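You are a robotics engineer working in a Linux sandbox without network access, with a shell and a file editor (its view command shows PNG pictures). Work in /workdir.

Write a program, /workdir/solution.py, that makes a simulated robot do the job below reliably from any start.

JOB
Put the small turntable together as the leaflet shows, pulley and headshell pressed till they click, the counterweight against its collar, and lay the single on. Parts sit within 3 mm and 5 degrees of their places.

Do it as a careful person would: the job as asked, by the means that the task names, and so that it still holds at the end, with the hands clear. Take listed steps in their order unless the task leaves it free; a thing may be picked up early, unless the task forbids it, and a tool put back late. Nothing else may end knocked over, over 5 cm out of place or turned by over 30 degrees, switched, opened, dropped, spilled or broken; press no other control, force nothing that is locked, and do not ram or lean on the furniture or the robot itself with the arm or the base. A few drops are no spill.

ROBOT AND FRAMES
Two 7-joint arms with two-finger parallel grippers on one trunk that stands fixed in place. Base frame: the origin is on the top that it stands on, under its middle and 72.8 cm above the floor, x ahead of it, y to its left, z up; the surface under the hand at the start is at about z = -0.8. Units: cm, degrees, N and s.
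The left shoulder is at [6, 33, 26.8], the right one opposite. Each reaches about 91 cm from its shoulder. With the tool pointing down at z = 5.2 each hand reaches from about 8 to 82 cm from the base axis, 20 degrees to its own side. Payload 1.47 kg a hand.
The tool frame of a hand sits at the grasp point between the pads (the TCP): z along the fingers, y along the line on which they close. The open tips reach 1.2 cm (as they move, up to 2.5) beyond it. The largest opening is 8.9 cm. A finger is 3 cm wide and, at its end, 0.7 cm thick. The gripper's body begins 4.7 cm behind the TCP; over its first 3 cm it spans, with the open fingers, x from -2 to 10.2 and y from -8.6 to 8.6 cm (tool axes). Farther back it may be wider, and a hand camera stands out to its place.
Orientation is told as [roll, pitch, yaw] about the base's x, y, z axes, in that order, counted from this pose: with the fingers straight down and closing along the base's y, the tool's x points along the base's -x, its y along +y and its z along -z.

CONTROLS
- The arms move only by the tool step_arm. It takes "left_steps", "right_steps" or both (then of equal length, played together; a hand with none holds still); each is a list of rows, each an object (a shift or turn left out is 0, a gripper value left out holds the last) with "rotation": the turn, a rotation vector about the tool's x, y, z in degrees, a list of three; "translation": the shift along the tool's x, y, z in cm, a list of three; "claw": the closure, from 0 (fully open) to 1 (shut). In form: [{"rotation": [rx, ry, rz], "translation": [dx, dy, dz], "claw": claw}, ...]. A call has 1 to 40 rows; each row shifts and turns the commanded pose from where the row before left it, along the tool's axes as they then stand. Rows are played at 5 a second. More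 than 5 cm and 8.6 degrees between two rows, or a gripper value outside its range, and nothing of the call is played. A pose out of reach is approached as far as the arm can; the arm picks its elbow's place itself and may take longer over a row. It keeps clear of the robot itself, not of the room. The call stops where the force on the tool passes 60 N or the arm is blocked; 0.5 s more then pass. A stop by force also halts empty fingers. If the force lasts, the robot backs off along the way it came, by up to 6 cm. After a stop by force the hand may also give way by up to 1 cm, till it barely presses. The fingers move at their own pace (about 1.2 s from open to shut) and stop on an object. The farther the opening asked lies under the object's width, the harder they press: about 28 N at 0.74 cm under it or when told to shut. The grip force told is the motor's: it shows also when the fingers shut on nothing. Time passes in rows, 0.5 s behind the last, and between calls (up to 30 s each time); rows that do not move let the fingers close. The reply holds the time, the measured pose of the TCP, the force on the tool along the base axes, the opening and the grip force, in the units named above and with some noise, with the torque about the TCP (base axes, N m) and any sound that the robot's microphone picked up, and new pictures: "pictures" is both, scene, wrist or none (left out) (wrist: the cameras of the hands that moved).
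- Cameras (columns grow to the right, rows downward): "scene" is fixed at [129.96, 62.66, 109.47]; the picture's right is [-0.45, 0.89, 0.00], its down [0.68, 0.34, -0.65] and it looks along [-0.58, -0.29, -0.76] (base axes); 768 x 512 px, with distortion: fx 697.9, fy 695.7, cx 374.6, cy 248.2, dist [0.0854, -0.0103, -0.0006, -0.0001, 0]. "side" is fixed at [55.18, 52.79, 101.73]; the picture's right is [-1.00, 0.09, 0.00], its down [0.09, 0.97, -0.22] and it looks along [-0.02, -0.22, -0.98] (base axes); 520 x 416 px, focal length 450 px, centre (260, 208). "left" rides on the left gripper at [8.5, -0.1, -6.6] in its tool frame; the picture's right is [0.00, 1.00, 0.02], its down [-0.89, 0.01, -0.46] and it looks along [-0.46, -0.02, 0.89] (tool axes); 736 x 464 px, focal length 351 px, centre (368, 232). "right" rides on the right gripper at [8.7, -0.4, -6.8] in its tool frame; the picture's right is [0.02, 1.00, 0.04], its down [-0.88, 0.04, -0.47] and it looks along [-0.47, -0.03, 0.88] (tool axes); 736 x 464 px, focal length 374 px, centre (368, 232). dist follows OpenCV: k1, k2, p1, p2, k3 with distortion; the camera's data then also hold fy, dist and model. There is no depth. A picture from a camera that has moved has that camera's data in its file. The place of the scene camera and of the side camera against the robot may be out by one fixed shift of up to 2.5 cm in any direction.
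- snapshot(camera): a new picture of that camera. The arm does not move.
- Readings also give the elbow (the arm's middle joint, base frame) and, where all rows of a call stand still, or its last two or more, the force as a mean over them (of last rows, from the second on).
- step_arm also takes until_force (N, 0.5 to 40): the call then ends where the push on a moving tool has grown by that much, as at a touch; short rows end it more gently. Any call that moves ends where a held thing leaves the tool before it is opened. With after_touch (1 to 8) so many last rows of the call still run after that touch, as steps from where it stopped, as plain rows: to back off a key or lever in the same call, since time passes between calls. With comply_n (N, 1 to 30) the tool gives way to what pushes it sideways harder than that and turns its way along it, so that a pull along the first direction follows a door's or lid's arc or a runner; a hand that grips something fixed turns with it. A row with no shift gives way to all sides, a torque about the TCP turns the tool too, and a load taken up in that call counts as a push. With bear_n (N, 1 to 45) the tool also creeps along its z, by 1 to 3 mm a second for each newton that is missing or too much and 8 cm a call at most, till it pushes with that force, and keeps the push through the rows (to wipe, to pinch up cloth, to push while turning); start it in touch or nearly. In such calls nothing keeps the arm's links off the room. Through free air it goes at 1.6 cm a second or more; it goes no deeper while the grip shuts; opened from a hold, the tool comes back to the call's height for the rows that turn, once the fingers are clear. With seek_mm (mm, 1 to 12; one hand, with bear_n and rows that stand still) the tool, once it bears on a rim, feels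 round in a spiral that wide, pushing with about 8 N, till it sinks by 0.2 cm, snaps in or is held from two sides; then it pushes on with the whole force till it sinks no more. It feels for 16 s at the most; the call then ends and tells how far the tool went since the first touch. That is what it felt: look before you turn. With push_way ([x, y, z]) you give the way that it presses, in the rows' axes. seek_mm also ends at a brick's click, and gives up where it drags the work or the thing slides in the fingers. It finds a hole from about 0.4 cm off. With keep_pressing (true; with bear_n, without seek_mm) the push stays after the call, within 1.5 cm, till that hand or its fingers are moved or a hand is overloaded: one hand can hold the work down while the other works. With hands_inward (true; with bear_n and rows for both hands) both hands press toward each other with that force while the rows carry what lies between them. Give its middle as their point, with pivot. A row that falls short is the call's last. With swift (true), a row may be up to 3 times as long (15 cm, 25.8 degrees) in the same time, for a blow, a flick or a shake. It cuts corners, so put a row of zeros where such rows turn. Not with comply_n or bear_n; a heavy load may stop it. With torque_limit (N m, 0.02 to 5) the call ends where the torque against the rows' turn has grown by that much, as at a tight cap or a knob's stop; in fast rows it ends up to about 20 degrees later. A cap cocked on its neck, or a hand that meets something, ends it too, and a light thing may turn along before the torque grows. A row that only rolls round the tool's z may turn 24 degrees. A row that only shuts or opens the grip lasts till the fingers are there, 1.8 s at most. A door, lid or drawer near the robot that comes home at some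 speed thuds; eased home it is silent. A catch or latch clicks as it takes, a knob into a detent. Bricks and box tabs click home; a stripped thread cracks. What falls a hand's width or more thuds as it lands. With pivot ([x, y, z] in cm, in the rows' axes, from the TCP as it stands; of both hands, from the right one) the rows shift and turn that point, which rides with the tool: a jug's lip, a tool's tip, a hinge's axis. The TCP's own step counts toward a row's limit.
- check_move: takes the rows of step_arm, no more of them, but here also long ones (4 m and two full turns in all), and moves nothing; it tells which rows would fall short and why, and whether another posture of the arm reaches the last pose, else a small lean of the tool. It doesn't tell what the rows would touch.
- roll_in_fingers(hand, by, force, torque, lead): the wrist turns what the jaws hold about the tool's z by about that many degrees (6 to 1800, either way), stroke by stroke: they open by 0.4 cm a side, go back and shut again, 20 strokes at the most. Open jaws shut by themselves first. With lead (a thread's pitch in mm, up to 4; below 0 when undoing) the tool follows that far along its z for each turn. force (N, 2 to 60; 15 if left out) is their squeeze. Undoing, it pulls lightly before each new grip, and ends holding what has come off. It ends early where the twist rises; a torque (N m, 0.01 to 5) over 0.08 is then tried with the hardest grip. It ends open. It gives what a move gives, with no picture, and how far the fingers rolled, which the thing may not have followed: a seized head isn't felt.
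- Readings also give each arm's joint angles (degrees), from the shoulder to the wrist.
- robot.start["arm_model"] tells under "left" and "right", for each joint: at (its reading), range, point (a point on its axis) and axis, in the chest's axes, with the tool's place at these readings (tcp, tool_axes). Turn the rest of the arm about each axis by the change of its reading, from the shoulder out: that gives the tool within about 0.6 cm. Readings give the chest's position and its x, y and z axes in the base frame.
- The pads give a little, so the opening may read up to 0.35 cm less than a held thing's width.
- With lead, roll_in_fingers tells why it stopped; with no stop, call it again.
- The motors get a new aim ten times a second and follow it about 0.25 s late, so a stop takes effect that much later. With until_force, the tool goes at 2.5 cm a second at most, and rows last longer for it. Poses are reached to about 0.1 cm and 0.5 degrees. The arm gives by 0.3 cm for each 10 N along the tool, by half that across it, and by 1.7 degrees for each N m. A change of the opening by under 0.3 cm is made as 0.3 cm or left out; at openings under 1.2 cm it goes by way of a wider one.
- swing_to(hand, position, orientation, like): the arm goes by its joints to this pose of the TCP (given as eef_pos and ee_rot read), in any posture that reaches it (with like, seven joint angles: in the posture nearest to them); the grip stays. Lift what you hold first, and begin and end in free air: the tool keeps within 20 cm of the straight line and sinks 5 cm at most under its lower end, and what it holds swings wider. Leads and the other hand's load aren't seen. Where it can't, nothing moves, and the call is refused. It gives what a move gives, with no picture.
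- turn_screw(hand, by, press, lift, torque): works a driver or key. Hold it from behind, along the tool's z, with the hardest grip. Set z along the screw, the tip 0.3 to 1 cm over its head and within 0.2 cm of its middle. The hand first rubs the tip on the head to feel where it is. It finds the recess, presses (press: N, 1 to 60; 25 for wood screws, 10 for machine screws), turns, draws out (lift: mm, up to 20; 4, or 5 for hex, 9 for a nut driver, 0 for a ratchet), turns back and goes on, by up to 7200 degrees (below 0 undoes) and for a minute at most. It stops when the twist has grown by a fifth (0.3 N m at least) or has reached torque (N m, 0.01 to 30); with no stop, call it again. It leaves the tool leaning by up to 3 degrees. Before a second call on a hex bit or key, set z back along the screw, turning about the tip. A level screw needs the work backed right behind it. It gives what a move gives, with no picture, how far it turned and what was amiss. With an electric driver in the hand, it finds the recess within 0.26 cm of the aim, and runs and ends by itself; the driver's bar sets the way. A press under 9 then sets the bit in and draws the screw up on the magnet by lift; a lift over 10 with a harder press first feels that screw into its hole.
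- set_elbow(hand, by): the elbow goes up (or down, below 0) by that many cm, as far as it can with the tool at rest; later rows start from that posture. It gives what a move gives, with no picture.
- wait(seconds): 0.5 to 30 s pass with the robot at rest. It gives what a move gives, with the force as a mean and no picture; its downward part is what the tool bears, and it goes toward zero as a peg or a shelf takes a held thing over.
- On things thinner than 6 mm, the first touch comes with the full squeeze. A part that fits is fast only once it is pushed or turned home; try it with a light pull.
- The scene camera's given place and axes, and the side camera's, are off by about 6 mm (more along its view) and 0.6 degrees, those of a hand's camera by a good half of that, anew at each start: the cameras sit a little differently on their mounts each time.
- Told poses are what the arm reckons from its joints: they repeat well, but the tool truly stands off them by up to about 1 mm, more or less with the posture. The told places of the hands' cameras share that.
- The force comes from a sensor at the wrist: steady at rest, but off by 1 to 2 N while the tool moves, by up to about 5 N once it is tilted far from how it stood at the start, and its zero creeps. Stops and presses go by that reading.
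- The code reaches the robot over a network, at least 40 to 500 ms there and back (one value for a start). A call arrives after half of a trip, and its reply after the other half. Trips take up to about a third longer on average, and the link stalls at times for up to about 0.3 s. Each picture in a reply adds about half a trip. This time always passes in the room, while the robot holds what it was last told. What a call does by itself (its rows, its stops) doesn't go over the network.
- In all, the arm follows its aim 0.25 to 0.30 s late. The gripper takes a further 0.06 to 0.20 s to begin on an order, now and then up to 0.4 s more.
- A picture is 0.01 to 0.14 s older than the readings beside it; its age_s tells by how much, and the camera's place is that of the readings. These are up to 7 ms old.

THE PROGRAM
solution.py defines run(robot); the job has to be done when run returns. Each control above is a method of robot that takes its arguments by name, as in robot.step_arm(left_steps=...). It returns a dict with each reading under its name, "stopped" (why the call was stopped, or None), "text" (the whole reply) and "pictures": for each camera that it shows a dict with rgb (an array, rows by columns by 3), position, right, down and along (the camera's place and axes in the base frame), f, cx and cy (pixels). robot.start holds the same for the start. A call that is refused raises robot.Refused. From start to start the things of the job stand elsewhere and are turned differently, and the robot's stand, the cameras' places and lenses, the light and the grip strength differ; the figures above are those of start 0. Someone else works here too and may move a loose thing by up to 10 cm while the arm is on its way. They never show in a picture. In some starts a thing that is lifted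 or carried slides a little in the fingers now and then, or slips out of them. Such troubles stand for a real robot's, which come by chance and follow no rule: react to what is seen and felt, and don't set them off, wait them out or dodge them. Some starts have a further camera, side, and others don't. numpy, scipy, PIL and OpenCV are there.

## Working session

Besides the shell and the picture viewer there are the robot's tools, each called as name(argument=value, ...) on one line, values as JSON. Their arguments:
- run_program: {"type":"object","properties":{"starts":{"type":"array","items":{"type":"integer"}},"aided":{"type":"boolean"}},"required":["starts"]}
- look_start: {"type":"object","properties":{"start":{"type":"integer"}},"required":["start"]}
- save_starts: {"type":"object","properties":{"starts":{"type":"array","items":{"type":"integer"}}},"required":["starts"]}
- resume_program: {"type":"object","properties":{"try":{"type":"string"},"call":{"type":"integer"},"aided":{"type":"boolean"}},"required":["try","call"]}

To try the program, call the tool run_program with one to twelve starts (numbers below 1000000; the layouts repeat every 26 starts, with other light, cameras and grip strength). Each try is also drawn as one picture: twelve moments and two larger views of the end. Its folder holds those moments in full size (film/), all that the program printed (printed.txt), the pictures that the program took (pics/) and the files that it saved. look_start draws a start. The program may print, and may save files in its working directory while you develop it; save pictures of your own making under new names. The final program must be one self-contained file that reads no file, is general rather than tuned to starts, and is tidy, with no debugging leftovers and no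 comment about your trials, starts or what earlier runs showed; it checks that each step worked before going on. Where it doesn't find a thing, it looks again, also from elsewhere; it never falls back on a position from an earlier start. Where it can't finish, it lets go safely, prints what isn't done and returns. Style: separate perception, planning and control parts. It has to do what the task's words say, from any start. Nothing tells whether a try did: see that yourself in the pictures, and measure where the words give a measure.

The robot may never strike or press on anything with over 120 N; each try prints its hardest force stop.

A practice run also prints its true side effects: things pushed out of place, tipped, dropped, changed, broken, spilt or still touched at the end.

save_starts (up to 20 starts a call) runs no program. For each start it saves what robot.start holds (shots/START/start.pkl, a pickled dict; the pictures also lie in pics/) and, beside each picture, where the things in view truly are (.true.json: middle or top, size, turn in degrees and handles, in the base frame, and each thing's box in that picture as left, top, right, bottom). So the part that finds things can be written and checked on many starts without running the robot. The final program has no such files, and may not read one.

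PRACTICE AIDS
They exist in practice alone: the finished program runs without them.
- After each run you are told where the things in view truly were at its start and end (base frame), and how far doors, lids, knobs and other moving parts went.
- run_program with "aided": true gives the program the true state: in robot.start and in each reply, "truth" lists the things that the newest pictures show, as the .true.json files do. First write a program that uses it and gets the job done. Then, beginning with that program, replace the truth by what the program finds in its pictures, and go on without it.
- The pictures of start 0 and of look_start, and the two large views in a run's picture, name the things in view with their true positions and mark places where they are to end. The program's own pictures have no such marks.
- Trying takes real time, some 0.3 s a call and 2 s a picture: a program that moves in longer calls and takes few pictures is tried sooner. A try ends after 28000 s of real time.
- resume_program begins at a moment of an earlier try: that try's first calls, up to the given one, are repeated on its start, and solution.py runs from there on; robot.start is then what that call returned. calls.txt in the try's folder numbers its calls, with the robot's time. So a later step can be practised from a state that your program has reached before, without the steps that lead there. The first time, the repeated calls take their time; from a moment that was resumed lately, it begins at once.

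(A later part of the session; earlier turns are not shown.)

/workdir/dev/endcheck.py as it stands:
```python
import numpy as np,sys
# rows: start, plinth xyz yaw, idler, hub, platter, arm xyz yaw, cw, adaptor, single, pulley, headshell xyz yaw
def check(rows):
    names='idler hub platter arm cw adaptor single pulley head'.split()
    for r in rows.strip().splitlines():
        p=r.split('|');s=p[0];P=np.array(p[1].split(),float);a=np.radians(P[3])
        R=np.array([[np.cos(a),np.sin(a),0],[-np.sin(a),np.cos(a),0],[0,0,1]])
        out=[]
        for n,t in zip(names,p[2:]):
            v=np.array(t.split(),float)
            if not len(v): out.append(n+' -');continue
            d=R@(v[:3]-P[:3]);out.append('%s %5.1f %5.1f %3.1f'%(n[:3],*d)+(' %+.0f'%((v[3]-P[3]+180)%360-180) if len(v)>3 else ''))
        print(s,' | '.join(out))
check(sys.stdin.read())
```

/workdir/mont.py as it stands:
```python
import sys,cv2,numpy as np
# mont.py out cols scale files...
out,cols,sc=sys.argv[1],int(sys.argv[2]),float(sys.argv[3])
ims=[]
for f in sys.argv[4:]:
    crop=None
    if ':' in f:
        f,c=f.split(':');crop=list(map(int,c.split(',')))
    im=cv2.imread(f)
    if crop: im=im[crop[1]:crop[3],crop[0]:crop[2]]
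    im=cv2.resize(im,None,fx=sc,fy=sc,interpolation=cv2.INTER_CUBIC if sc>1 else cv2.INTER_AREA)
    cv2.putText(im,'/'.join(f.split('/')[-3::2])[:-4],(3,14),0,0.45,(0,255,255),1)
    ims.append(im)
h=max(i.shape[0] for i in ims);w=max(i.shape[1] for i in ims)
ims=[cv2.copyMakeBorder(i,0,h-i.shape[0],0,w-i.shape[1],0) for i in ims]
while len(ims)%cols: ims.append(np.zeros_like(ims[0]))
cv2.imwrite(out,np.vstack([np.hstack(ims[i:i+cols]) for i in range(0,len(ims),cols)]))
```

run_program(starts=[331,332,333,334,335,336,363,338,340,351,353,354])

```text
start 331: the program ran to its end; ended at 476 s after 268 calls; force stops 0; side effects: none; picture: runs/060_start331/film.png
truly, at the start (base frame, cm): turntable plinth middle [53.6, 17.3, 4.9], turned 178.0 degrees; idler wheel middle [65.2, 35.2, 0.5], turned 34.0 degrees; platter hub middle [75.2, 34.8, 2.7], turned -177.0 degrees; teal platter middle [31.4, 17.3, 2.7], turned 143.0 degrees; tone arm middle [19.2, 21.4, 4.1], turned -177.0 degrees; counterweight middle [43.8, 33.0, 1.2], turned -177.0 degrees; centre adaptor middle [83.6, 33.4, 0.7], turned 25.0 degrees; vinyl single middle [81.3, 20.1, 2.6], turned 178.0 degrees; motor pulley middle [52.5, 36.0, 0.7], turned 148.0 degrees; headshell middle [32.8, 31.4, 1.1], turned 135.0 degrees; leaflet middle [50.7, -10.2, 12.4], turned 177.0 degrees; red work board middle [55.4, 22.5, 2.4], turned -177.0 degrees
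truly, at the end (base frame, cm): turntable plinth middle [53.6, 17.3, 4.9], turned 178.0 degrees; idler wheel middle [60.6, 19.4, 6.4], turned 66.0 degrees; platter hub middle [57.1, 17.2, 6.8], turned -109.0 degrees; teal platter middle [57.1, 17.2, 7.8], turned 126.0 degrees; tone arm middle [44.0, 15.4, 8.3], turned 178.0 degrees; counterweight middle [43.8, 9.0, 9.2], turned 178.0 degrees; centre adaptor middle [57.1, 17.2, 9.0], turned -27.0 degrees; vinyl single middle [57.1, 17.3, 8.4], turned 115.0 degrees; motor pulley middle [62.5, 20.6, 6.3], turned 178.0 degrees; headshell middle [43.7, 24.8, 9.1], turned 178.0 degrees; red work board middle [55.4, 22.5, 2.4], turned -177.0 degrees; leaflet middle [50.7, -10.2, 12.4], turned 177.0 degrees
The turntable is put together.

start 332: the program ran to its end; ended at 764 s after 399 calls; force stops 0; side effects: none; picture: runs/060_start332/film.png
truly, at the start (base frame, cm): turntable plinth middle [52.9, 21.3, 4.9], turned -175.0 degrees; idler wheel middle [58.5, 36.0, 0.5], turned 84.0 degrees; platter hub middle [45.8, 40.4, 1.7], turned 98.0 degrees; teal platter middle [29.7, 18.6, 2.7], turned -54.0 degrees; tone arm middle [17.4, 22.5, 4.0], turned -176.0 degrees; counterweight middle [41.9, 34.4, 1.1], turned -176.0 degrees; centre adaptor middle [75.1, 33.7, 0.7], turned 54.0 degrees; vinyl single middle [79.6, 22.0, 2.5], turned 13.0 degrees; motor pulley middle [47.8, 33.4, 0.7], turned -27.0 degrees; headshell middle [33.0, 35.0, 1.0], turned 35.0 degrees; leaflet middle [63.1, -4.2, 12.3], turned -176.0 degrees; red work board middle [53.6, 24.0, 2.3], turned -176.0 degrees
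truly, at the end (base frame, cm): turntable plinth middle [52.6, 21.4, 4.9], turned -175.0 degrees; idler wheel middle [59.3, 24.4, 6.4], turned -79.0 degrees; platter hub middle [56.1, 21.7, 6.8], turned 144.0 degrees; teal platter middle [56.1, 21.7, 7.8], turned -64.0 degrees; tone arm middle [43.4, 18.5, 8.2], turned -176.0 degrees; counterweight middle [43.9, 12.1, 9.1], turned -176.0 degrees; centre adaptor middle [56.1, 21.7, 9.0], turned 93.0 degrees; vinyl single middle [56.0, 21.8, 8.3], turned 0.0 degrees; motor pulley middle [61.1, 25.8, 6.3], turned -80.0 degrees; headshell middle [41.9, 27.7, 9.0], turned -176.0 degrees; red work board middle [53.5, 24.1, 2.3], turned -176.0 degrees; leaflet middle [63.1, -4.2, 12.3], turned -176.0 degrees
pulley: it is not where it was
pulley: it is not where it was
pulley: it is not where it was
hub: it slipped out of the fingers
The turntable is put together.

start 333: the program ran to its end; ended at 525 s after 299 calls; force stops 0; side effects: none; picture: runs/060_start333/film.png
truly, at the start (base frame, cm): turntable plinth middle [51.6, 17.5, 5.2], turned 172.0 degrees; idler wheel middle [47.4, 37.9, 0.5], turned -128.0 degrees; platter hub middle [78.4, 33.9, 2.9], turned 75.0 degrees; teal platter middle [28.2, 17.4, 3.0], turned -73.0 degrees; tone arm middle [15.9, 21.3, 4.3], turned -176.0 degrees; counterweight middle [40.4, 33.3, 1.4], turned -176.0 degrees; centre adaptor middle [55.1, 34.4, 1.0], turned 15.0 degrees; vinyl single middle [78.1, 20.9, 2.8], turned -14.0 degrees; motor pulley middle [46.0, 32.3, 1.0], turned 79.0 degrees; headshell middle [29.0, 31.7, 1.3], turned -150.0 degrees; leaflet middle [55.8, -8.5, 12.6], turned -176.0 degrees; red work board middle [52.1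, 22.9, 2.6], turned -176.0 degrees
truly, at the end (base frame, cm): turntable plinth middle [51.6, 17.5, 5.2], turned 172.0 degrees; idler wheel middle [58.8, 19.0, 6.7], turned 180.0 degrees; platter hub middle [55.0, 17.0, 7.1], turned 71.0 degrees; teal platter middle [55.1, 17.1, 8.1], turned -53.0 degrees; tone arm middle [41.9, 16.6, 8.5], turned 172.0 degrees; counterweight middle [41.0, 10.2, 9.4], turned 172.0 degrees; centre adaptor middle [55.1, 17.1, 9.3], turned -72.0 degrees; vinyl single middle [55.0, 17.1, 8.6], turned -81.0 degrees; motor pulley middle [60.8, 20.0, 6.6], turned 88.0 degrees; headshell middle [42.5, 25.9, 9.3], turned 172.0 degrees; red work board middle [52.1, 22.9, 2.6], turned -176.0 degrees; leaflet middle [55.8, -8.5, 12.6], turned -176.0 degrees
pulley: it is not where it was
The turntable is put together.

start 334: the program ran to its end; ended at 663 s after 363 calls; force stops 0; side effects: none; picture: runs/060_start334/film.png
truly, at the start (base frame, cm): turntable plinth middle [54.8, 14.5, 4.9], turned 175.0 degrees; idler wheel middle [45.7, 36.8, -0.4], turned 74.0 degrees; platter hub middle [79.3, 31.5, 2.6], turned 46.0 degrees; teal platter middle [31.9, 16.1, 2.7], turned -83.0 degrees; tone arm middle [20.2, 21.6, 4.1], turned 177.0 degrees; counterweight middle [46.0, 30.3, 1.2], turned 177.0 degrees; centre adaptor middle [72.4, 26.2, 0.7], turned 71.0 degrees; vinyl single middle [81.8, 13.1, 2.6], turned -3.0 degrees; motor pulley middle [58.2, 28.3, 0.7], turned -75.0 degrees; headshell middle [38.9, 29.3, 1.1], turned 160.0 degrees; leaflet middle [54.5, -12.5, 12.4], turned 176.0 degrees; red work board middle [56.3, 18.4, 2.3], turned 177.0 degrees
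truly, at the end (base frame, cm): turntable plinth middle [54.8, 14.5, 4.9], turned 175.0 degrees; idler wheel middle [61.9, 16.3, 6.4], turned 17.0 degrees; platter hub middle [58.3, 14.2, 6.8], turned 51.0 degrees; teal platter middle [58.3, 14.2, 7.8], turned -86.0 degrees; tone arm middle [45.2, 13.1, 8.3], turned 175.0 degrees; counterweight middle [44.6, 6.8, 9.2], turned 175.0 degrees; centre adaptor middle [58.3, 14.2, 9.0], turned 60.0 degrees; vinyl single middle [58.3, 14.3, 8.4], turned -53.0 degrees; motor pulley middle [63.9, 17.4, 6.3], turned -44.0 degrees; headshell middle [45.3, 22.5, 9.1], turned 175.0 degrees; red work board middle [56.3, 18.4, 2.3], turned 177.0 degrees; leaflet middle [54.5, -12.5, 12.4], turned 176.0 degrees
counterweight: it slipped out of the fingers
The turntable is put together.

start 335: the program ran to its end; ended at 567 s after 314 calls; force stops 0; side effects: none; picture: runs/060_start335/film.png
truly, at the start (base frame, cm): turntable plinth middle [55.0, 14.6, 5.2], turned 174.0 degrees; idler wheel middle [81.1, 30.6, 0.8], turned -59.0 degrees; platter hub middle [62.3, 32.1, 2.9], turned -155.0 degrees; teal platter middle [29.5, 15.8, 3.0], turned 137.0 degrees; tone arm middle [17.5, 20.8, 4.4], turned 179.0 degrees; counterweight middle [42.9, 30.7, 1.5], turned 179.0 degrees; centre adaptor middle [45.9, 37.6, 0.1], turned 137.0 degrees; vinyl single middle [79.4, 15.1, 2.9], turned 7.0 degrees; motor pulley middle [50.7, 37.2, 0.1], turned 16.0 degrees; headshell middle [33.1, 31.8, 1.4], turned -110.0 degrees; leaflet middle [56.7, -13.5, 12.7], turned 165.0 degrees; red work board middle [53.7, 19.3, 2.7], turned 179.0 degrees
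truly, at the end (base frame, cm): turntable plinth middle [55.0, 14.6, 5.2], turned 175.0 degrees; idler wheel middle [62.1, 16.3, 6.7], turned -38.0 degrees; platter hub middle [58.5, 14.2, 7.1], turned -98.0 degrees; teal platter middle [58.5, 14.2, 8.1], turned 117.0 degrees; tone arm middle [45.3, 13.3, 8.6], turned 174.0 degrees; counterweight middle [44.7, 6.9, 9.5], turned 174.0 degrees; centre adaptor middle [58.4, 14.2, 9.3], turned 31.0 degrees; vinyl single middle [58.4, 14.3, 8.7], turned 1.0 degrees; motor pulley middle [64.1, 17.4, 6.6], turned 40.0 degrees; headshell middle [45.5, 22.6, 9.4], turned 174.0 degrees; red work board middle [53.7, 19.3, 2.7], turned 179.0 degrees; leaflet middle [56.7, -13.5, 12.7], turned 165.0 degrees
The turntable is put together.

start 336: the program ran to its end; ended at 604 s after 321 calls; force stops 0; side effects: none; picture: runs/060_start336/film.png
truly, at the start (base frame, cm): turntable plinth middle [56.3, 11.1, 5.5], turned -176.0 degrees; idler wheel middle [48.8, 34.4, 0.2], turned -107.0 degrees; platter hub middle [77.2, 31.9, 2.3], turned -161.0 degrees; teal platter middle [31.2, 11.8, 3.3], turned -144.0 degrees; tone arm middle [19.1, 16.4, 4.7], turned -179.0 degrees; counterweight middle [44.3, 26.9, 1.8], turned -179.0 degrees; centre adaptor middle [63.1, 30.0, 1.3], turned -3.0 degrees; vinyl single middle [81.2, 12.4, 3.2], turned -167.0 degrees; motor pulley middle [60.7, 25.8, 1.3], turned 14.0 degrees; headshell middle [33.9, 27.5, 1.7], turned 119.0 degrees; leaflet middle [57.7, -14.7, 13.0], turned 178.0 degrees; red work board middle [55.3, 15.9, 2.9], turned -179.0 degrees
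truly, at the end (base frame, cm): turntable plinth middle [56.3, 11.1, 5.5], turned -176.0 degrees; idler wheel middle [63.0, 14.1, 7.0], turned -132.0 degrees; platter hub middle [59.8, 11.4, 7.4], turned 151.0 degrees; teal platter middle [59.8, 11.4, 8.4], turned -108.0 degrees; tone arm middle [47.0, 8.2, 8.9], turned -176.0 degrees; counterweight middle [47.5, 1.8, 9.8], turned -176.0 degrees; centre adaptor middle [59.8, 11.4, 9.6], turned -17.0 degrees; vinyl single middle [59.8, 11.5, 9.0], turned 146.0 degrees; motor pulley middle [64.8, 15.5, 6.9], turned 19.0 degrees; headshell middle [45.7, 17.4, 9.7], turned -176.0 degrees; red work board middle [55.3, 15.9, 2.9], turned -179.0 degrees; leaflet middle [57.7, -14.7, 13.0], turned 178.0 degrees
The turntable is put together.

start 363: the program ran to its end; ended at 570 s after 329 calls; force stops 0; side effects: none; picture: runs/060_start363/film.png
truly, at the start (base frame, cm): turntable plinth middle [52.4, 18.1, 5.2], turned -87.0 degrees; idler wheel middle [64.6, 42.3, 0.7], turned -38.0 degrees; platter hub middle [80.2, 36.5, 3.2], turned -83.0 degrees; teal platter middle [28.3, 20.3, 3.3], turned 67.0 degrees; tone arm middle [16.0, 24.3, 4.7], turned -176.0 degrees; counterweight middle [40.6, 36.2, 1.8], turned -176.0 degrees; centre adaptor middle [68.9, 39.3, 1.3], turned 80.0 degrees; vinyl single middle [78.2, 23.7, 3.1], turned -16.0 degrees; motor pulley middle [53.1, 36.3, 1.3], turned 65.0 degrees; headshell middle [31.0, 34.0, 1.6], turned -128.0 degrees; leaflet middle [50.1, -9.5, 12.9], turned -178.0 degrees; red work board middle [52.2, 25.7, 2.9], turned -176.0 degrees
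truly, at the end (base frame, cm): turntable plinth middle [52.5, 18.1, 5.2], turned -87.0 degrees; idler wheel middle [49.6, 24.8, 6.9], turned -42.0 degrees; platter hub middle [52.3, 21.6, 7.2], turned 158.0 degrees; teal platter middle [52.3, 21.5, 8.2], turned 105.0 degrees; tone arm middle [55.3, 8.7, 8.4], turned -87.0 degrees; counterweight middle [61.7, 9.0, 9.3], turned -87.0 degrees; centre adaptor middle [52.3, 21.5, 9.4], turned 87.0 degrees; vinyl single middle [52.3, 21.6, 8.8], turned -84.0 degrees; headshell middle [46.0, 7.5, 9.2], turned -87.0 degrees; red work board middle [52.2, 25.7, 2.9], turned -176.0 degrees; leaflet middle [50.1, -9.5, 12.9], turned -178.0 degrees
The turntable is put together.

start 338: the program ran to its end; ended at 582 s after 330 calls; force stops 0; side effects: none; picture: runs/060_start338/film.png
truly, at the start (base frame, cm): turntable plinth middle [60.4, 20.5, 5.0], turned 3.0 degrees; idler wheel middle [59.6, 36.1, 0.6], turned -173.0 degrees; platter hub middle [82.8, 33.8, 2.7], turned -99.0 degrees; teal platter middle [34.2, 18.0, 2.8], turned 49.0 degrees; tone arm middle [22.1, 22.6, 4.2], turned -179.0 degrees; counterweight middle [47.2, 33.3, 1.3], turned 180.0 degrees; centre adaptor middle [68.8, 37.9, 0.6], turned 60.0 degrees; vinyl single middle [84.2, 18.9, 2.7], turned 180.0 degrees; motor pulley middle [62.5, 34.9, 0.8], turned 59.0 degrees; headshell middle [37.0, 32.6, 1.2], turned 72.0 degrees; leaflet middle [60.3, -10.4, 12.5], turned 178.0 degrees; red work board middle [58.3, 22.3, 2.5], turned -179.0 degrees
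truly, at the end (base frame, cm): turntable plinth middle [60.5, 20.7, 5.0], turned 4.0 degrees; idler wheel middle [53.8, 17.8, 6.5], turned -146.0 degrees; platter hub middle [57.0, 20.5, 6.9], turned -51.0 degrees; teal platter middle [57.0, 20.4, 7.9], turned 33.0 degrees; tone arm middle [69.8, 23.6, 8.4], turned 4.0 degrees; counterweight middle [69.4, 30.0, 9.3], turned 4.0 degrees; centre adaptor middle [57.1, 20.5, 9.1], turned 36.0 degrees; vinyl single middle [57.1, 20.6, 8.5], turned 138.0 degrees; motor pulley middle [52.0, 16.4, 6.4], turned 120.0 degrees; headshell middle [71.1, 14.4, 9.2], turned 4.0 degrees; red work board middle [58.3, 22.3, 2.5], turned -179.0 degrees; leaflet middle [60.3, -10.4, 12.5], turned 178.0 degrees
The turntable is put together.

start 340: the program ran to its end; ended at 470 s after 288 calls; force stops 0; side effects: none; picture: runs/060_start340/film.png
truly, at the start (base frame, cm): turntable plinth middle [53.5, 18.2, 5.3], turned -163.0 degrees; idler wheel middle [55.8, 37.2, 0.9], turned 162.0 degrees; platter hub middle [79.5, 38.2, 3.0], turned 153.0 degrees; teal platter middle [29.2, 18.1, 3.1], turned 101.0 degrees; tone arm middle [17.0, 22.3, 4.5], turned -177.0 degrees; counterweight middle [41.7, 33.7, 1.6], turned -177.0 degrees; centre adaptor middle [71.5, 39.6, 0.8], turned 79.0 degrees; vinyl single middle [79.1, 20.5, 3.0], turned 15.0 degrees; motor pulley middle [47.7, 36.2, 1.1], turned -124.0 degrees; headshell middle [31.2, 31.7, 1.5], turned -88.0 degrees; leaflet middle [53.8, -4.3, 12.8], turned -178.0 degrees; red work board middle [53.2, 23.1, 2.8], turned -177.0 degrees
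truly, at the end (base frame, cm): turntable plinth middle [53.5, 18.2, 5.3], turned -163.0 degrees; idler wheel middle [59.4, 22.5, 6.8], turned -157.0 degrees; platter hub middle [56.8, 19.2, 7.2], turned 176.0 degrees; teal platter middle [56.9, 19.3, 8.2], turned 158.0 degrees; tone arm middle [45.0, 13.4, 8.7], turned -163.0 degrees; counterweight middle [46.9, 7.3, 9.6], turned -163.0 degrees; centre adaptor middle [56.9, 19.3, 9.4], turned 126.0 degrees; vinyl single middle [56.8, 19.3, 8.8], turned -32.0 degrees; motor pulley middle [60.8, 24.3, 6.7], turned -84.0 degrees; headshell middle [41.6, 22.1, 9.5], turned -163.0 degrees; red work board middle [53.2, 23.1, 2.8], turned -177.0 degrees; leaflet middle [53.8, -4.3, 12.8], turned -178.0 degrees
The turntable is put together.

start 351: the program ran to its end; ended at 611 s after 327 calls; force stops 0; side effects: none; picture: runs/060_start351/film.png
truly, at the start (base frame, cm): turntable plinth middle [57.1, 8.5, 5.3], turned -172.0 degrees; idler wheel middle [74.7, 17.1, 0.9], turned 76.0 degrees; platter hub middle [82.5, 22.4, 3.0], turned -32.0 degrees; teal platter middle [32.2, 12.1, 3.1], turned 144.0 degrees; tone arm middle [20.7, 18.0, 4.5], turned 175.0 degrees; counterweight middle [46.8, 25.8, 1.6], turned 175.0 degrees; centre adaptor middle [68.1, 23.3, 1.1], turned -118.0 degrees; vinyl single middle [82.1, 7.6, 3.0], turned -161.0 degrees; motor pulley middle [48.5, 22.6, 1.1], turned -101.0 degrees; headshell middle [37.6, 28.3, 1.5], turned -1.0 degrees; leaflet middle [45.7, -17.6, 12.8], turned 164.0 degrees; red work board middle [56.6, 13.7, 2.8], turned 175.0 degrees
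truly, at the end (base frame, cm): turntable plinth middle [56.8, 8.5, 5.3], turned -172.0 degrees; idler wheel middle [63.3, 11.8, 6.8], turned 143.0 degrees; platter hub middle [60.3, 9.0, 7.2], turned 19.0 degrees; teal platter middle [60.3, 9.0, 8.2], turned 150.0 degrees; tone arm middle [47.7, 5.0, 8.7], turned -173.0 degrees; counterweight middle [48.5, -1.3, 9.6], turned -173.0 degrees; centre adaptor middle [60.3, 9.0, 9.4], turned -67.0 degrees; vinyl single middle [60.3, 9.1, 8.8], turned 144.0 degrees; motor pulley middle [65.0, 13.3, 6.7], turned 13.0 degrees; headshell middle [45.8, 14.2, 9.5], turned -173.0 degrees; red work board middle [56.3, 13.7, 2.8], turned 175.0 degrees; leaflet middle [45.7, -17.6, 12.8], turned 164.0 degrees
The turntable is put together.

start 353: the program ran to its end; ended at 641 s after 355 calls; force stops 0; side effects: none; picture: runs/060_start353/film.png
truly, at the start (base frame, cm): turntable plinth middle [50.9, 19.8, 4.9], turned 176.0 degrees; idler wheel middle [68.1, 32.5, 0.5], turned -84.0 degrees; platter hub middle [73.9, 42.2, 1.7], turned 95.0 degrees; teal platter middle [27.7, 19.6, 2.7], turned 160.0 degrees; tone arm middle [15.6, 24.1, 4.1], turned -178.0 degrees; counterweight middle [40.5, 35.0, 1.2], turned -178.0 degrees; centre adaptor middle [63.7, 36.9, 0.7], turned -26.0 degrees; vinyl single middle [77.6, 21.1, 2.6], turned -164.0 degrees; motor pulley middle [44.3, 33.2, 0.7], turned -89.0 degrees; headshell middle [32.8, 33.2, 1.1], turned 29.0 degrees; leaflet middle [57.3, -8.1, 12.4], turned 173.0 degrees; red work board middle [51.8, 24.2, 2.4], turned -178.0 degrees
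truly, at the end (base frame, cm): turntable plinth middle [51.0, 19.8, 4.9], turned 176.0 degrees; idler wheel middle [58.0, 21.8, 6.4], turned -54.0 degrees; platter hub middle [54.5, 19.6, 6.8], turned 176.0 degrees; teal platter middle [54.5, 19.7, 7.8], turned 160.0 degrees; tone arm middle [41.4, 18.2, 8.3], turned 176.0 degrees; counterweight middle [40.9, 11.9, 9.2], turned 176.0 degrees; centre adaptor middle [54.5, 19.7, 9.0], turned -44.0 degrees; vinyl single middle [54.5, 19.7, 8.4], turned 134.0 degrees; headshell middle [41.3, 27.6, 9.1], turned 176.0 degrees; red work board middle [51.8, 24.2, 2.4], turned -178.0 degrees; leaflet middle [57.3, -8.1, 12.4], turned 173.0 degrees
hub: it slipped out of the fingers
The turntable is put together.

start 354: the program ran to its end; ended at 620 s after 361 calls; force stops 0; side effects: none; picture: runs/060_start354/film.png
truly, at the start (base frame, cm): turntable plinth middle [51.4, 13.7, 5.3], turned -179.0 degrees; idler wheel middle [71.7, 29.1, 0.9], turned -98.0 degrees; platter hub middle [85.7, 25.4, 3.0], turned -131.0 degrees; teal platter middle [28.5, 13.9, 3.1], turned 113.0 degrees; tone arm middle [16.9, 19.5, 4.5], turned 176.0 degrees; counterweight middle [42.8, 28.0, 1.6], turned 176.0 degrees; centre adaptor middle [63.0, 27.9, 1.1], turned 19.0 degrees; vinyl single middle [78.4, 10.6, 3.0], turned -18.0 degrees; motor pulley middle [45.7, 32.5, 0.2], turned 175.0 degrees; headshell middle [33.0, 29.5, 1.5], turned -118.0 degrees; leaflet middle [46.3, -13.8, 12.8], turned -176.0 degrees; red work board middle [52.9, 16.1, 2.8], turned 176.0 degrees
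truly, at the end (base frame, cm): turntable plinth middle [51.4, 13.7, 5.3], turned -179.0 degrees; idler wheel middle [58.3, 16.2, 6.8], turned -44.0 degrees; platter hub middle [55.0, 13.8, 7.2], turned -99.0 degrees; teal platter middle [55.0, 13.8, 8.2], turned 112.0 degrees; tone arm middle [41.9, 11.4, 8.7], turned -179.0 degrees; counterweight middle [42.1, 4.9, 9.6], turned -179.0 degrees; centre adaptor middle [55.0, 13.8, 9.4], turned 74.0 degrees; vinyl single middle [55.0, 13.9, 8.8], turned -78.0 degrees; motor pulley middle [60.2, 17.6, 6.7], turned -115.0 degrees; headshell middle [41.0, 20.7, 9.5], turned -179.0 degrees; red work board middle [53.0, 16.1, 2.8], turned 176.0 degrees; leaflet middle [46.3, -13.8, 12.8], turned -176.0 degrees
truly, parts that move: black player clock key slides from 0 (shut) to 3 (open) mm: -0 at the start, -0 to -0 on the way, -0 at the end; clock reset key slides from 0 (shut) to 3 (open) mm: -0 at the start, -0 to -0 on the way, -0 at the end; white player clock key slides from 0 (shut) to 3 (open) mm: -0 at the start, -0 to -0 on the way, -0 at the end
pulley: it slipped out of the fingers
The turntable is put together.
```

```bash
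cd /workdir; python3 dev/endcheck.py <<'EOF'
331|53.6 17.3 4.9 178|60.6 19.4 6.4|57.1 17.2 6.8|57.1 17.2 7.8|44.0 15.4 8.3 178|43.8 9.0 9.2|57.1 17.2 9.0|57.1 17.3 8.4|62.5 20.6 6.3|43.7 24.8 9.1 178
332|52.6 21.4 4.9 -175|59.3 24.4 6.4|56.1 21.7 6.8|56.1 21.7 7.8|43.4 18.5 8.2 -176|43.9 12.1 9.1|56.1 21.7 9.0|56.0 21.8 8.3|61.1 25.8 6.3|41.9 27.7 9.0 -176
333|51.6 17.5 5.2 172|58.8 19.0 6.7|55.0 17.0 7.1|55.1 17.1 8.1|41.9 16.6 8.5 172|41.0 10.2 9.4|55.1 17.1 9.3|55.0 17.1 8.6|60.8 20.0 6.6|42.5 25.9 9.3 172
334|54.8 14.5 4.9 175|61.9 16.3 6.4|58.3 14.2 6.8|58.3 14.2 7.8|45.2 13.1 8.3 175|44.6 6.8 9.2|58.3 14.2 9.0|58.3 14.3 8.4|63.9 17.4 6.3|45.3 22.5 9.1 175
335|55.0 14.6 5.2 175|62.1 16.3 6.7|58.5 14.2 7.1|58.5 14.2 8.1|45.3 13.3 8.6 174|44.7 6.9 9.5|58.4 14.2 9.3|58.4 14.3 8.7|64.1 17.4 6.6|45.5 22.6 9.4 174
336|56.3 11.1 5.5 -176|63.0 14.1 7.0|59.8 11.4 7.4|59.8 11.4 8.4|47.0 8.2 8.9 -176|47.5 1.8 9.8|59.8 11.4 9.6|59.8 11.5 9.0|64.8 15.5 6.9|45.7 17.4 9.7 -176
363|52.5 18.1 5.2 -87|49.6 24.8 6.9|52.3 21.6 7.2|52.3 21.5 8.2|55.3 8.7 8.4 -87|61.7 9.0 9.3|52.3 21.5 9.4|52.3 21.6 8.8||46.0 7.5 9.2 -87
338|60.5 20.7 5.0 4|53.8 17.8 6.5|57.0 20.5 6.9|57.0 20.4 7.9|69.8 23.6 8.4 4|69.4 30.0 9.3|57.1 20.5 9.1|57.1 20.6 8.5|52.0 16.4 6.4|71.1 14.4 9.2 4
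340|53.5 18.2 5.3 -163|59.4 22.5 6.8|56.8 19.2 7.2|56.9 19.3 8.2|45.0 13.4 8.7 -163|46.9 7.3 9.6|56.9 19.3 9.4|56.8 19.3 8.8|60.8 24.3 6.7|41.6 22.1 9.5 -163
351|56.8 8.5 5.3 -172|63.3 11.8 6.8|60.3 9.0 7.2|60.3 9.0 8.2|47.7 5.0 8.7 -173|48.5 -1.3 9.6|60.3 9.0 9.4|60.3 9.1 8.8|65.0 13.3 6.7|45.8 14.2 9.5 -173
353|51.0 19.8 4.9 176|58.0 21.8 6.4|54.5 19.6 6.8|54.5 19.7 7.8|41.4 18.2 8.3 176|40.9 11.9 9.2|54.5 19.7 9.0|54.5 19.7 8.4||41.3 27.6 9.1 176
354|51.4 13.7 5.3 -179|58.3 16.2 6.8|55.0 13.8 7.2|55.0 13.8 8.2|41.9 11.4 8.7 -179|42.1 4.9 9.6|55.0 13.8 9.4|55.0 13.9 8.8|60.2 17.6 6.7|41.0 20.7 9.5 -179
EOF
ls runs/060_start332/pics/*.png | sed 's/.*\///' | head -45 | tr '\n' ' '; echo; ls runs/060_start353/pics/*.png | sed 's/.*\///' | head -45 | tr '\n' ' '; echo; ls runs/060_start363/pics/*.png | sed 's/.*\///' | head -40 | tr '\n' ' '
```

```text
331 idl  -6.9  -2.3 1.5 | hub  -3.5  -0.0 1.9 | pla  -3.5  -0.0 2.9 | arm   9.5   2.2 3.4 +0 | cw   9.5   8.6 4.3 | ada  -3.5  -0.0 4.1 | sin  -3.5  -0.1 3.5 | pul  -8.8  -3.6 1.4 | hea  10.2  -7.1 4.2 +0
332 idl  -6.9  -2.4 1.5 | hub  -3.5   0.0 1.9 | pla  -3.5   0.0 2.9 | arm   9.4   2.1 3.3 -1 | cw   9.5   8.5 4.2 | ada  -3.5   0.0 4.1 | sin  -3.4  -0.1 3.4 | pul  -8.9  -3.6 1.4 | hea  10.1  -7.2 4.1 -1
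333 idl  -6.9  -2.5 1.5 | hub  -3.4   0.0 1.9 | pla  -3.5  -0.1 2.9 | arm   9.5   2.2 3.3 +0 | cw   9.5   8.7 4.2 | ada  -3.5  -0.1 4.1 | sin  -3.4  -0.1 3.4 | pul  -8.8  -3.8 1.4 | hea  10.2  -7.1 4.1 +0
334 idl  -6.9  -2.4 1.5 | hub  -3.5  -0.0 1.9 | pla  -3.5  -0.0 2.9 | arm   9.4   2.2 3.4 +0 | cw   9.5   8.6 4.3 | ada  -3.5  -0.0 4.1 | sin  -3.5  -0.1 3.5 | pul  -8.8  -3.7 1.4 | hea  10.2  -7.1 4.2 +0
335 idl  -6.9  -2.3 1.5 | hub  -3.5   0.1 1.9 | pla  -3.5   0.1 2.9 | arm   9.5   2.1 3.4 -1 | cw   9.6   8.6 4.3 | ada  -3.4   0.1 4.1 | sin  -3.4   0.0 3.5 | pul  -8.8  -3.6 1.4 | hea  10.2  -7.1 4.2 -1
336 idl  -6.9  -2.5 1.5 | hub  -3.5  -0.1 1.9 | pla  -3.5  -0.1 2.9 | arm   9.5   2.2 3.4 +0 | cw   9.4   8.7 4.3 | ada  -3.5  -0.1 4.1 | sin  -3.5  -0.2 3.5 | pul  -8.8  -3.8 1.4 | hea  10.1  -7.0 4.2 +0
363 idl  -6.8  -2.5 1.7 | hub  -3.5  -0.0 2.0 | pla  -3.4  -0.0 3.0 | arm   9.5   2.3 3.2 +0 | cw   9.6   8.7 4.1 | ada  -3.4  -0.0 4.2 | sin  -3.5  -0.0 3.6 | pulley - | hea  10.2  -7.0 4.0 +0
338 idl  -6.9  -2.4 1.5 | hub  -3.5   0.0 1.9 | pla  -3.5  -0.1 2.9 | arm   9.5   2.2 3.4 +0 | cw   9.5   8.7 4.3 | ada  -3.4   0.0 4.1 | sin  -3.4   0.1 3.5 | pul  -8.8  -3.7 1.4 | hea  10.1  -7.0 4.2 +0
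340 idl  -6.9  -2.4 1.5 | hub  -3.4   0.0 1.9 | pla  -3.6  -0.1 2.9 | arm   9.5   2.1 3.4 +0 | cw   9.5   8.5 4.3 | ada  -3.6  -0.1 4.1 | sin  -3.5  -0.1 3.5 | pul  -8.8  -3.7 1.4 | hea  10.2  -7.2 4.2 +0
351 idl  -6.9  -2.4 1.5 | hub  -3.5  -0.0 1.9 | pla  -3.5  -0.0 2.9 | arm   9.5   2.2 3.4 -1 | cw   9.6   8.5 4.3 | ada  -3.5  -0.0 4.1 | sin  -3.5  -0.1 3.5 | pul  -8.8  -3.6 1.4 | hea  10.1  -7.2 4.2 -1
353 idl  -6.8  -2.5 1.5 | hub  -3.5  -0.0 1.9 | pla  -3.5  -0.1 2.9 | arm   9.5   2.3 3.4 +0 | cw   9.5   8.6 4.3 | ada  -3.5  -0.1 4.1 | sin  -3.5  -0.1 3.5 | pulley - | hea  10.2  -7.1 4.2 +0
354 idl  -6.9  -2.4 1.5 | hub  -3.6  -0.0 1.9 | pla  -3.6  -0.0 2.9 | arm   9.5   2.1 3.4 +0 | cw   9.5   8.6 4.3 | ada  -3.6  -0.0 4.1 | sin  -3.6  -0.1 3.5 | pul  -8.9  -3.7 1.4 | hea  10.3  -7.2 4.2 +0
000_left.png 000_right.png 000_scene.png 000_side.png 001_scene.png 002_left.png 003_side.png 010_left.png 012_left.png 015_left.png 017_left.png 022_left.png 025_left.png 027_left.png 030_left.png 033_right.png 041_left.png 046_left.png 050_right.png 053_left.png 056_left.png 059_left.png 063_left.png 067_left.png 071_right.png 075_left.png 078_left.png 081_left.png 085_left.png 089_left.png 092_right.png 096_left.png 099_left.png 101_left.png 105_left.png 108_left.png 116_left.png 119_left.png 132_left.png 147_left.png 150_left.png 159_left.png 161_left.png 171_left.png 175_left.png 
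000_left.png 000_right.png 000_scene.png 000_side.png 001_scene.png 002_left.png 003_side.png 009_left.png 011_left.png 013_left.png 016_left.png 020_left.png 022_left.png 024_left.png 027_left.png 030_right.png 038_left.png 042_left.png 052_left.png 054_left.png 068_left.png 085_left.png 088_left.png 097_left.png 099_left.png 114_left.png 117_left.png 121_left.png 133_right.png 137_left.png 139_left.png 141_left.png 145_left.png 148_left.png 157_left.png 159_left.png 173_left.png 179_left.png 182_left.png 189_right.png 191_right.png 193_right.png 198_right.png 202_right.png 210_left.png 
000_left.png 000_right.png 000_scene.png 000_side.png 001_scene.png 002_left.png 003_side.png 010_left.png 012_left.png 015_left.png 017_left.png 022_left.png 025_left.png 027_left.png 029_left.png 032_right.png 036_left.png 040_left.png 049_left.png 051_left.png 061_left.png 076_left.png 079_left.png 089_left.png 092_left.png 105_left.png 110_left.png 113_left.png 124_left.png 126_left.png 134_left.png 138_left.png 142_left.png 149_right.png 151_right.png 153_right.png 160_right.png 164_right.png 171_left.png 174_left.png 
```

```bash
cd /workdir && P=runs/060_start332/pics; python3 mont.py pics/m0.png 4 0.52 $P/041_left.png $P/046_left.png $P/063_left.png $P/067_left.png $P/085_left.png $P/089_left.png $P/105_left.png $P/108_left.png runs/060_start353/pics/173_left.png runs/060_start353/pics/189_right.png runs/060_start363/pics/134_left.png runs/060_start363/pics/149_right.png
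```

```text
(no output)
```

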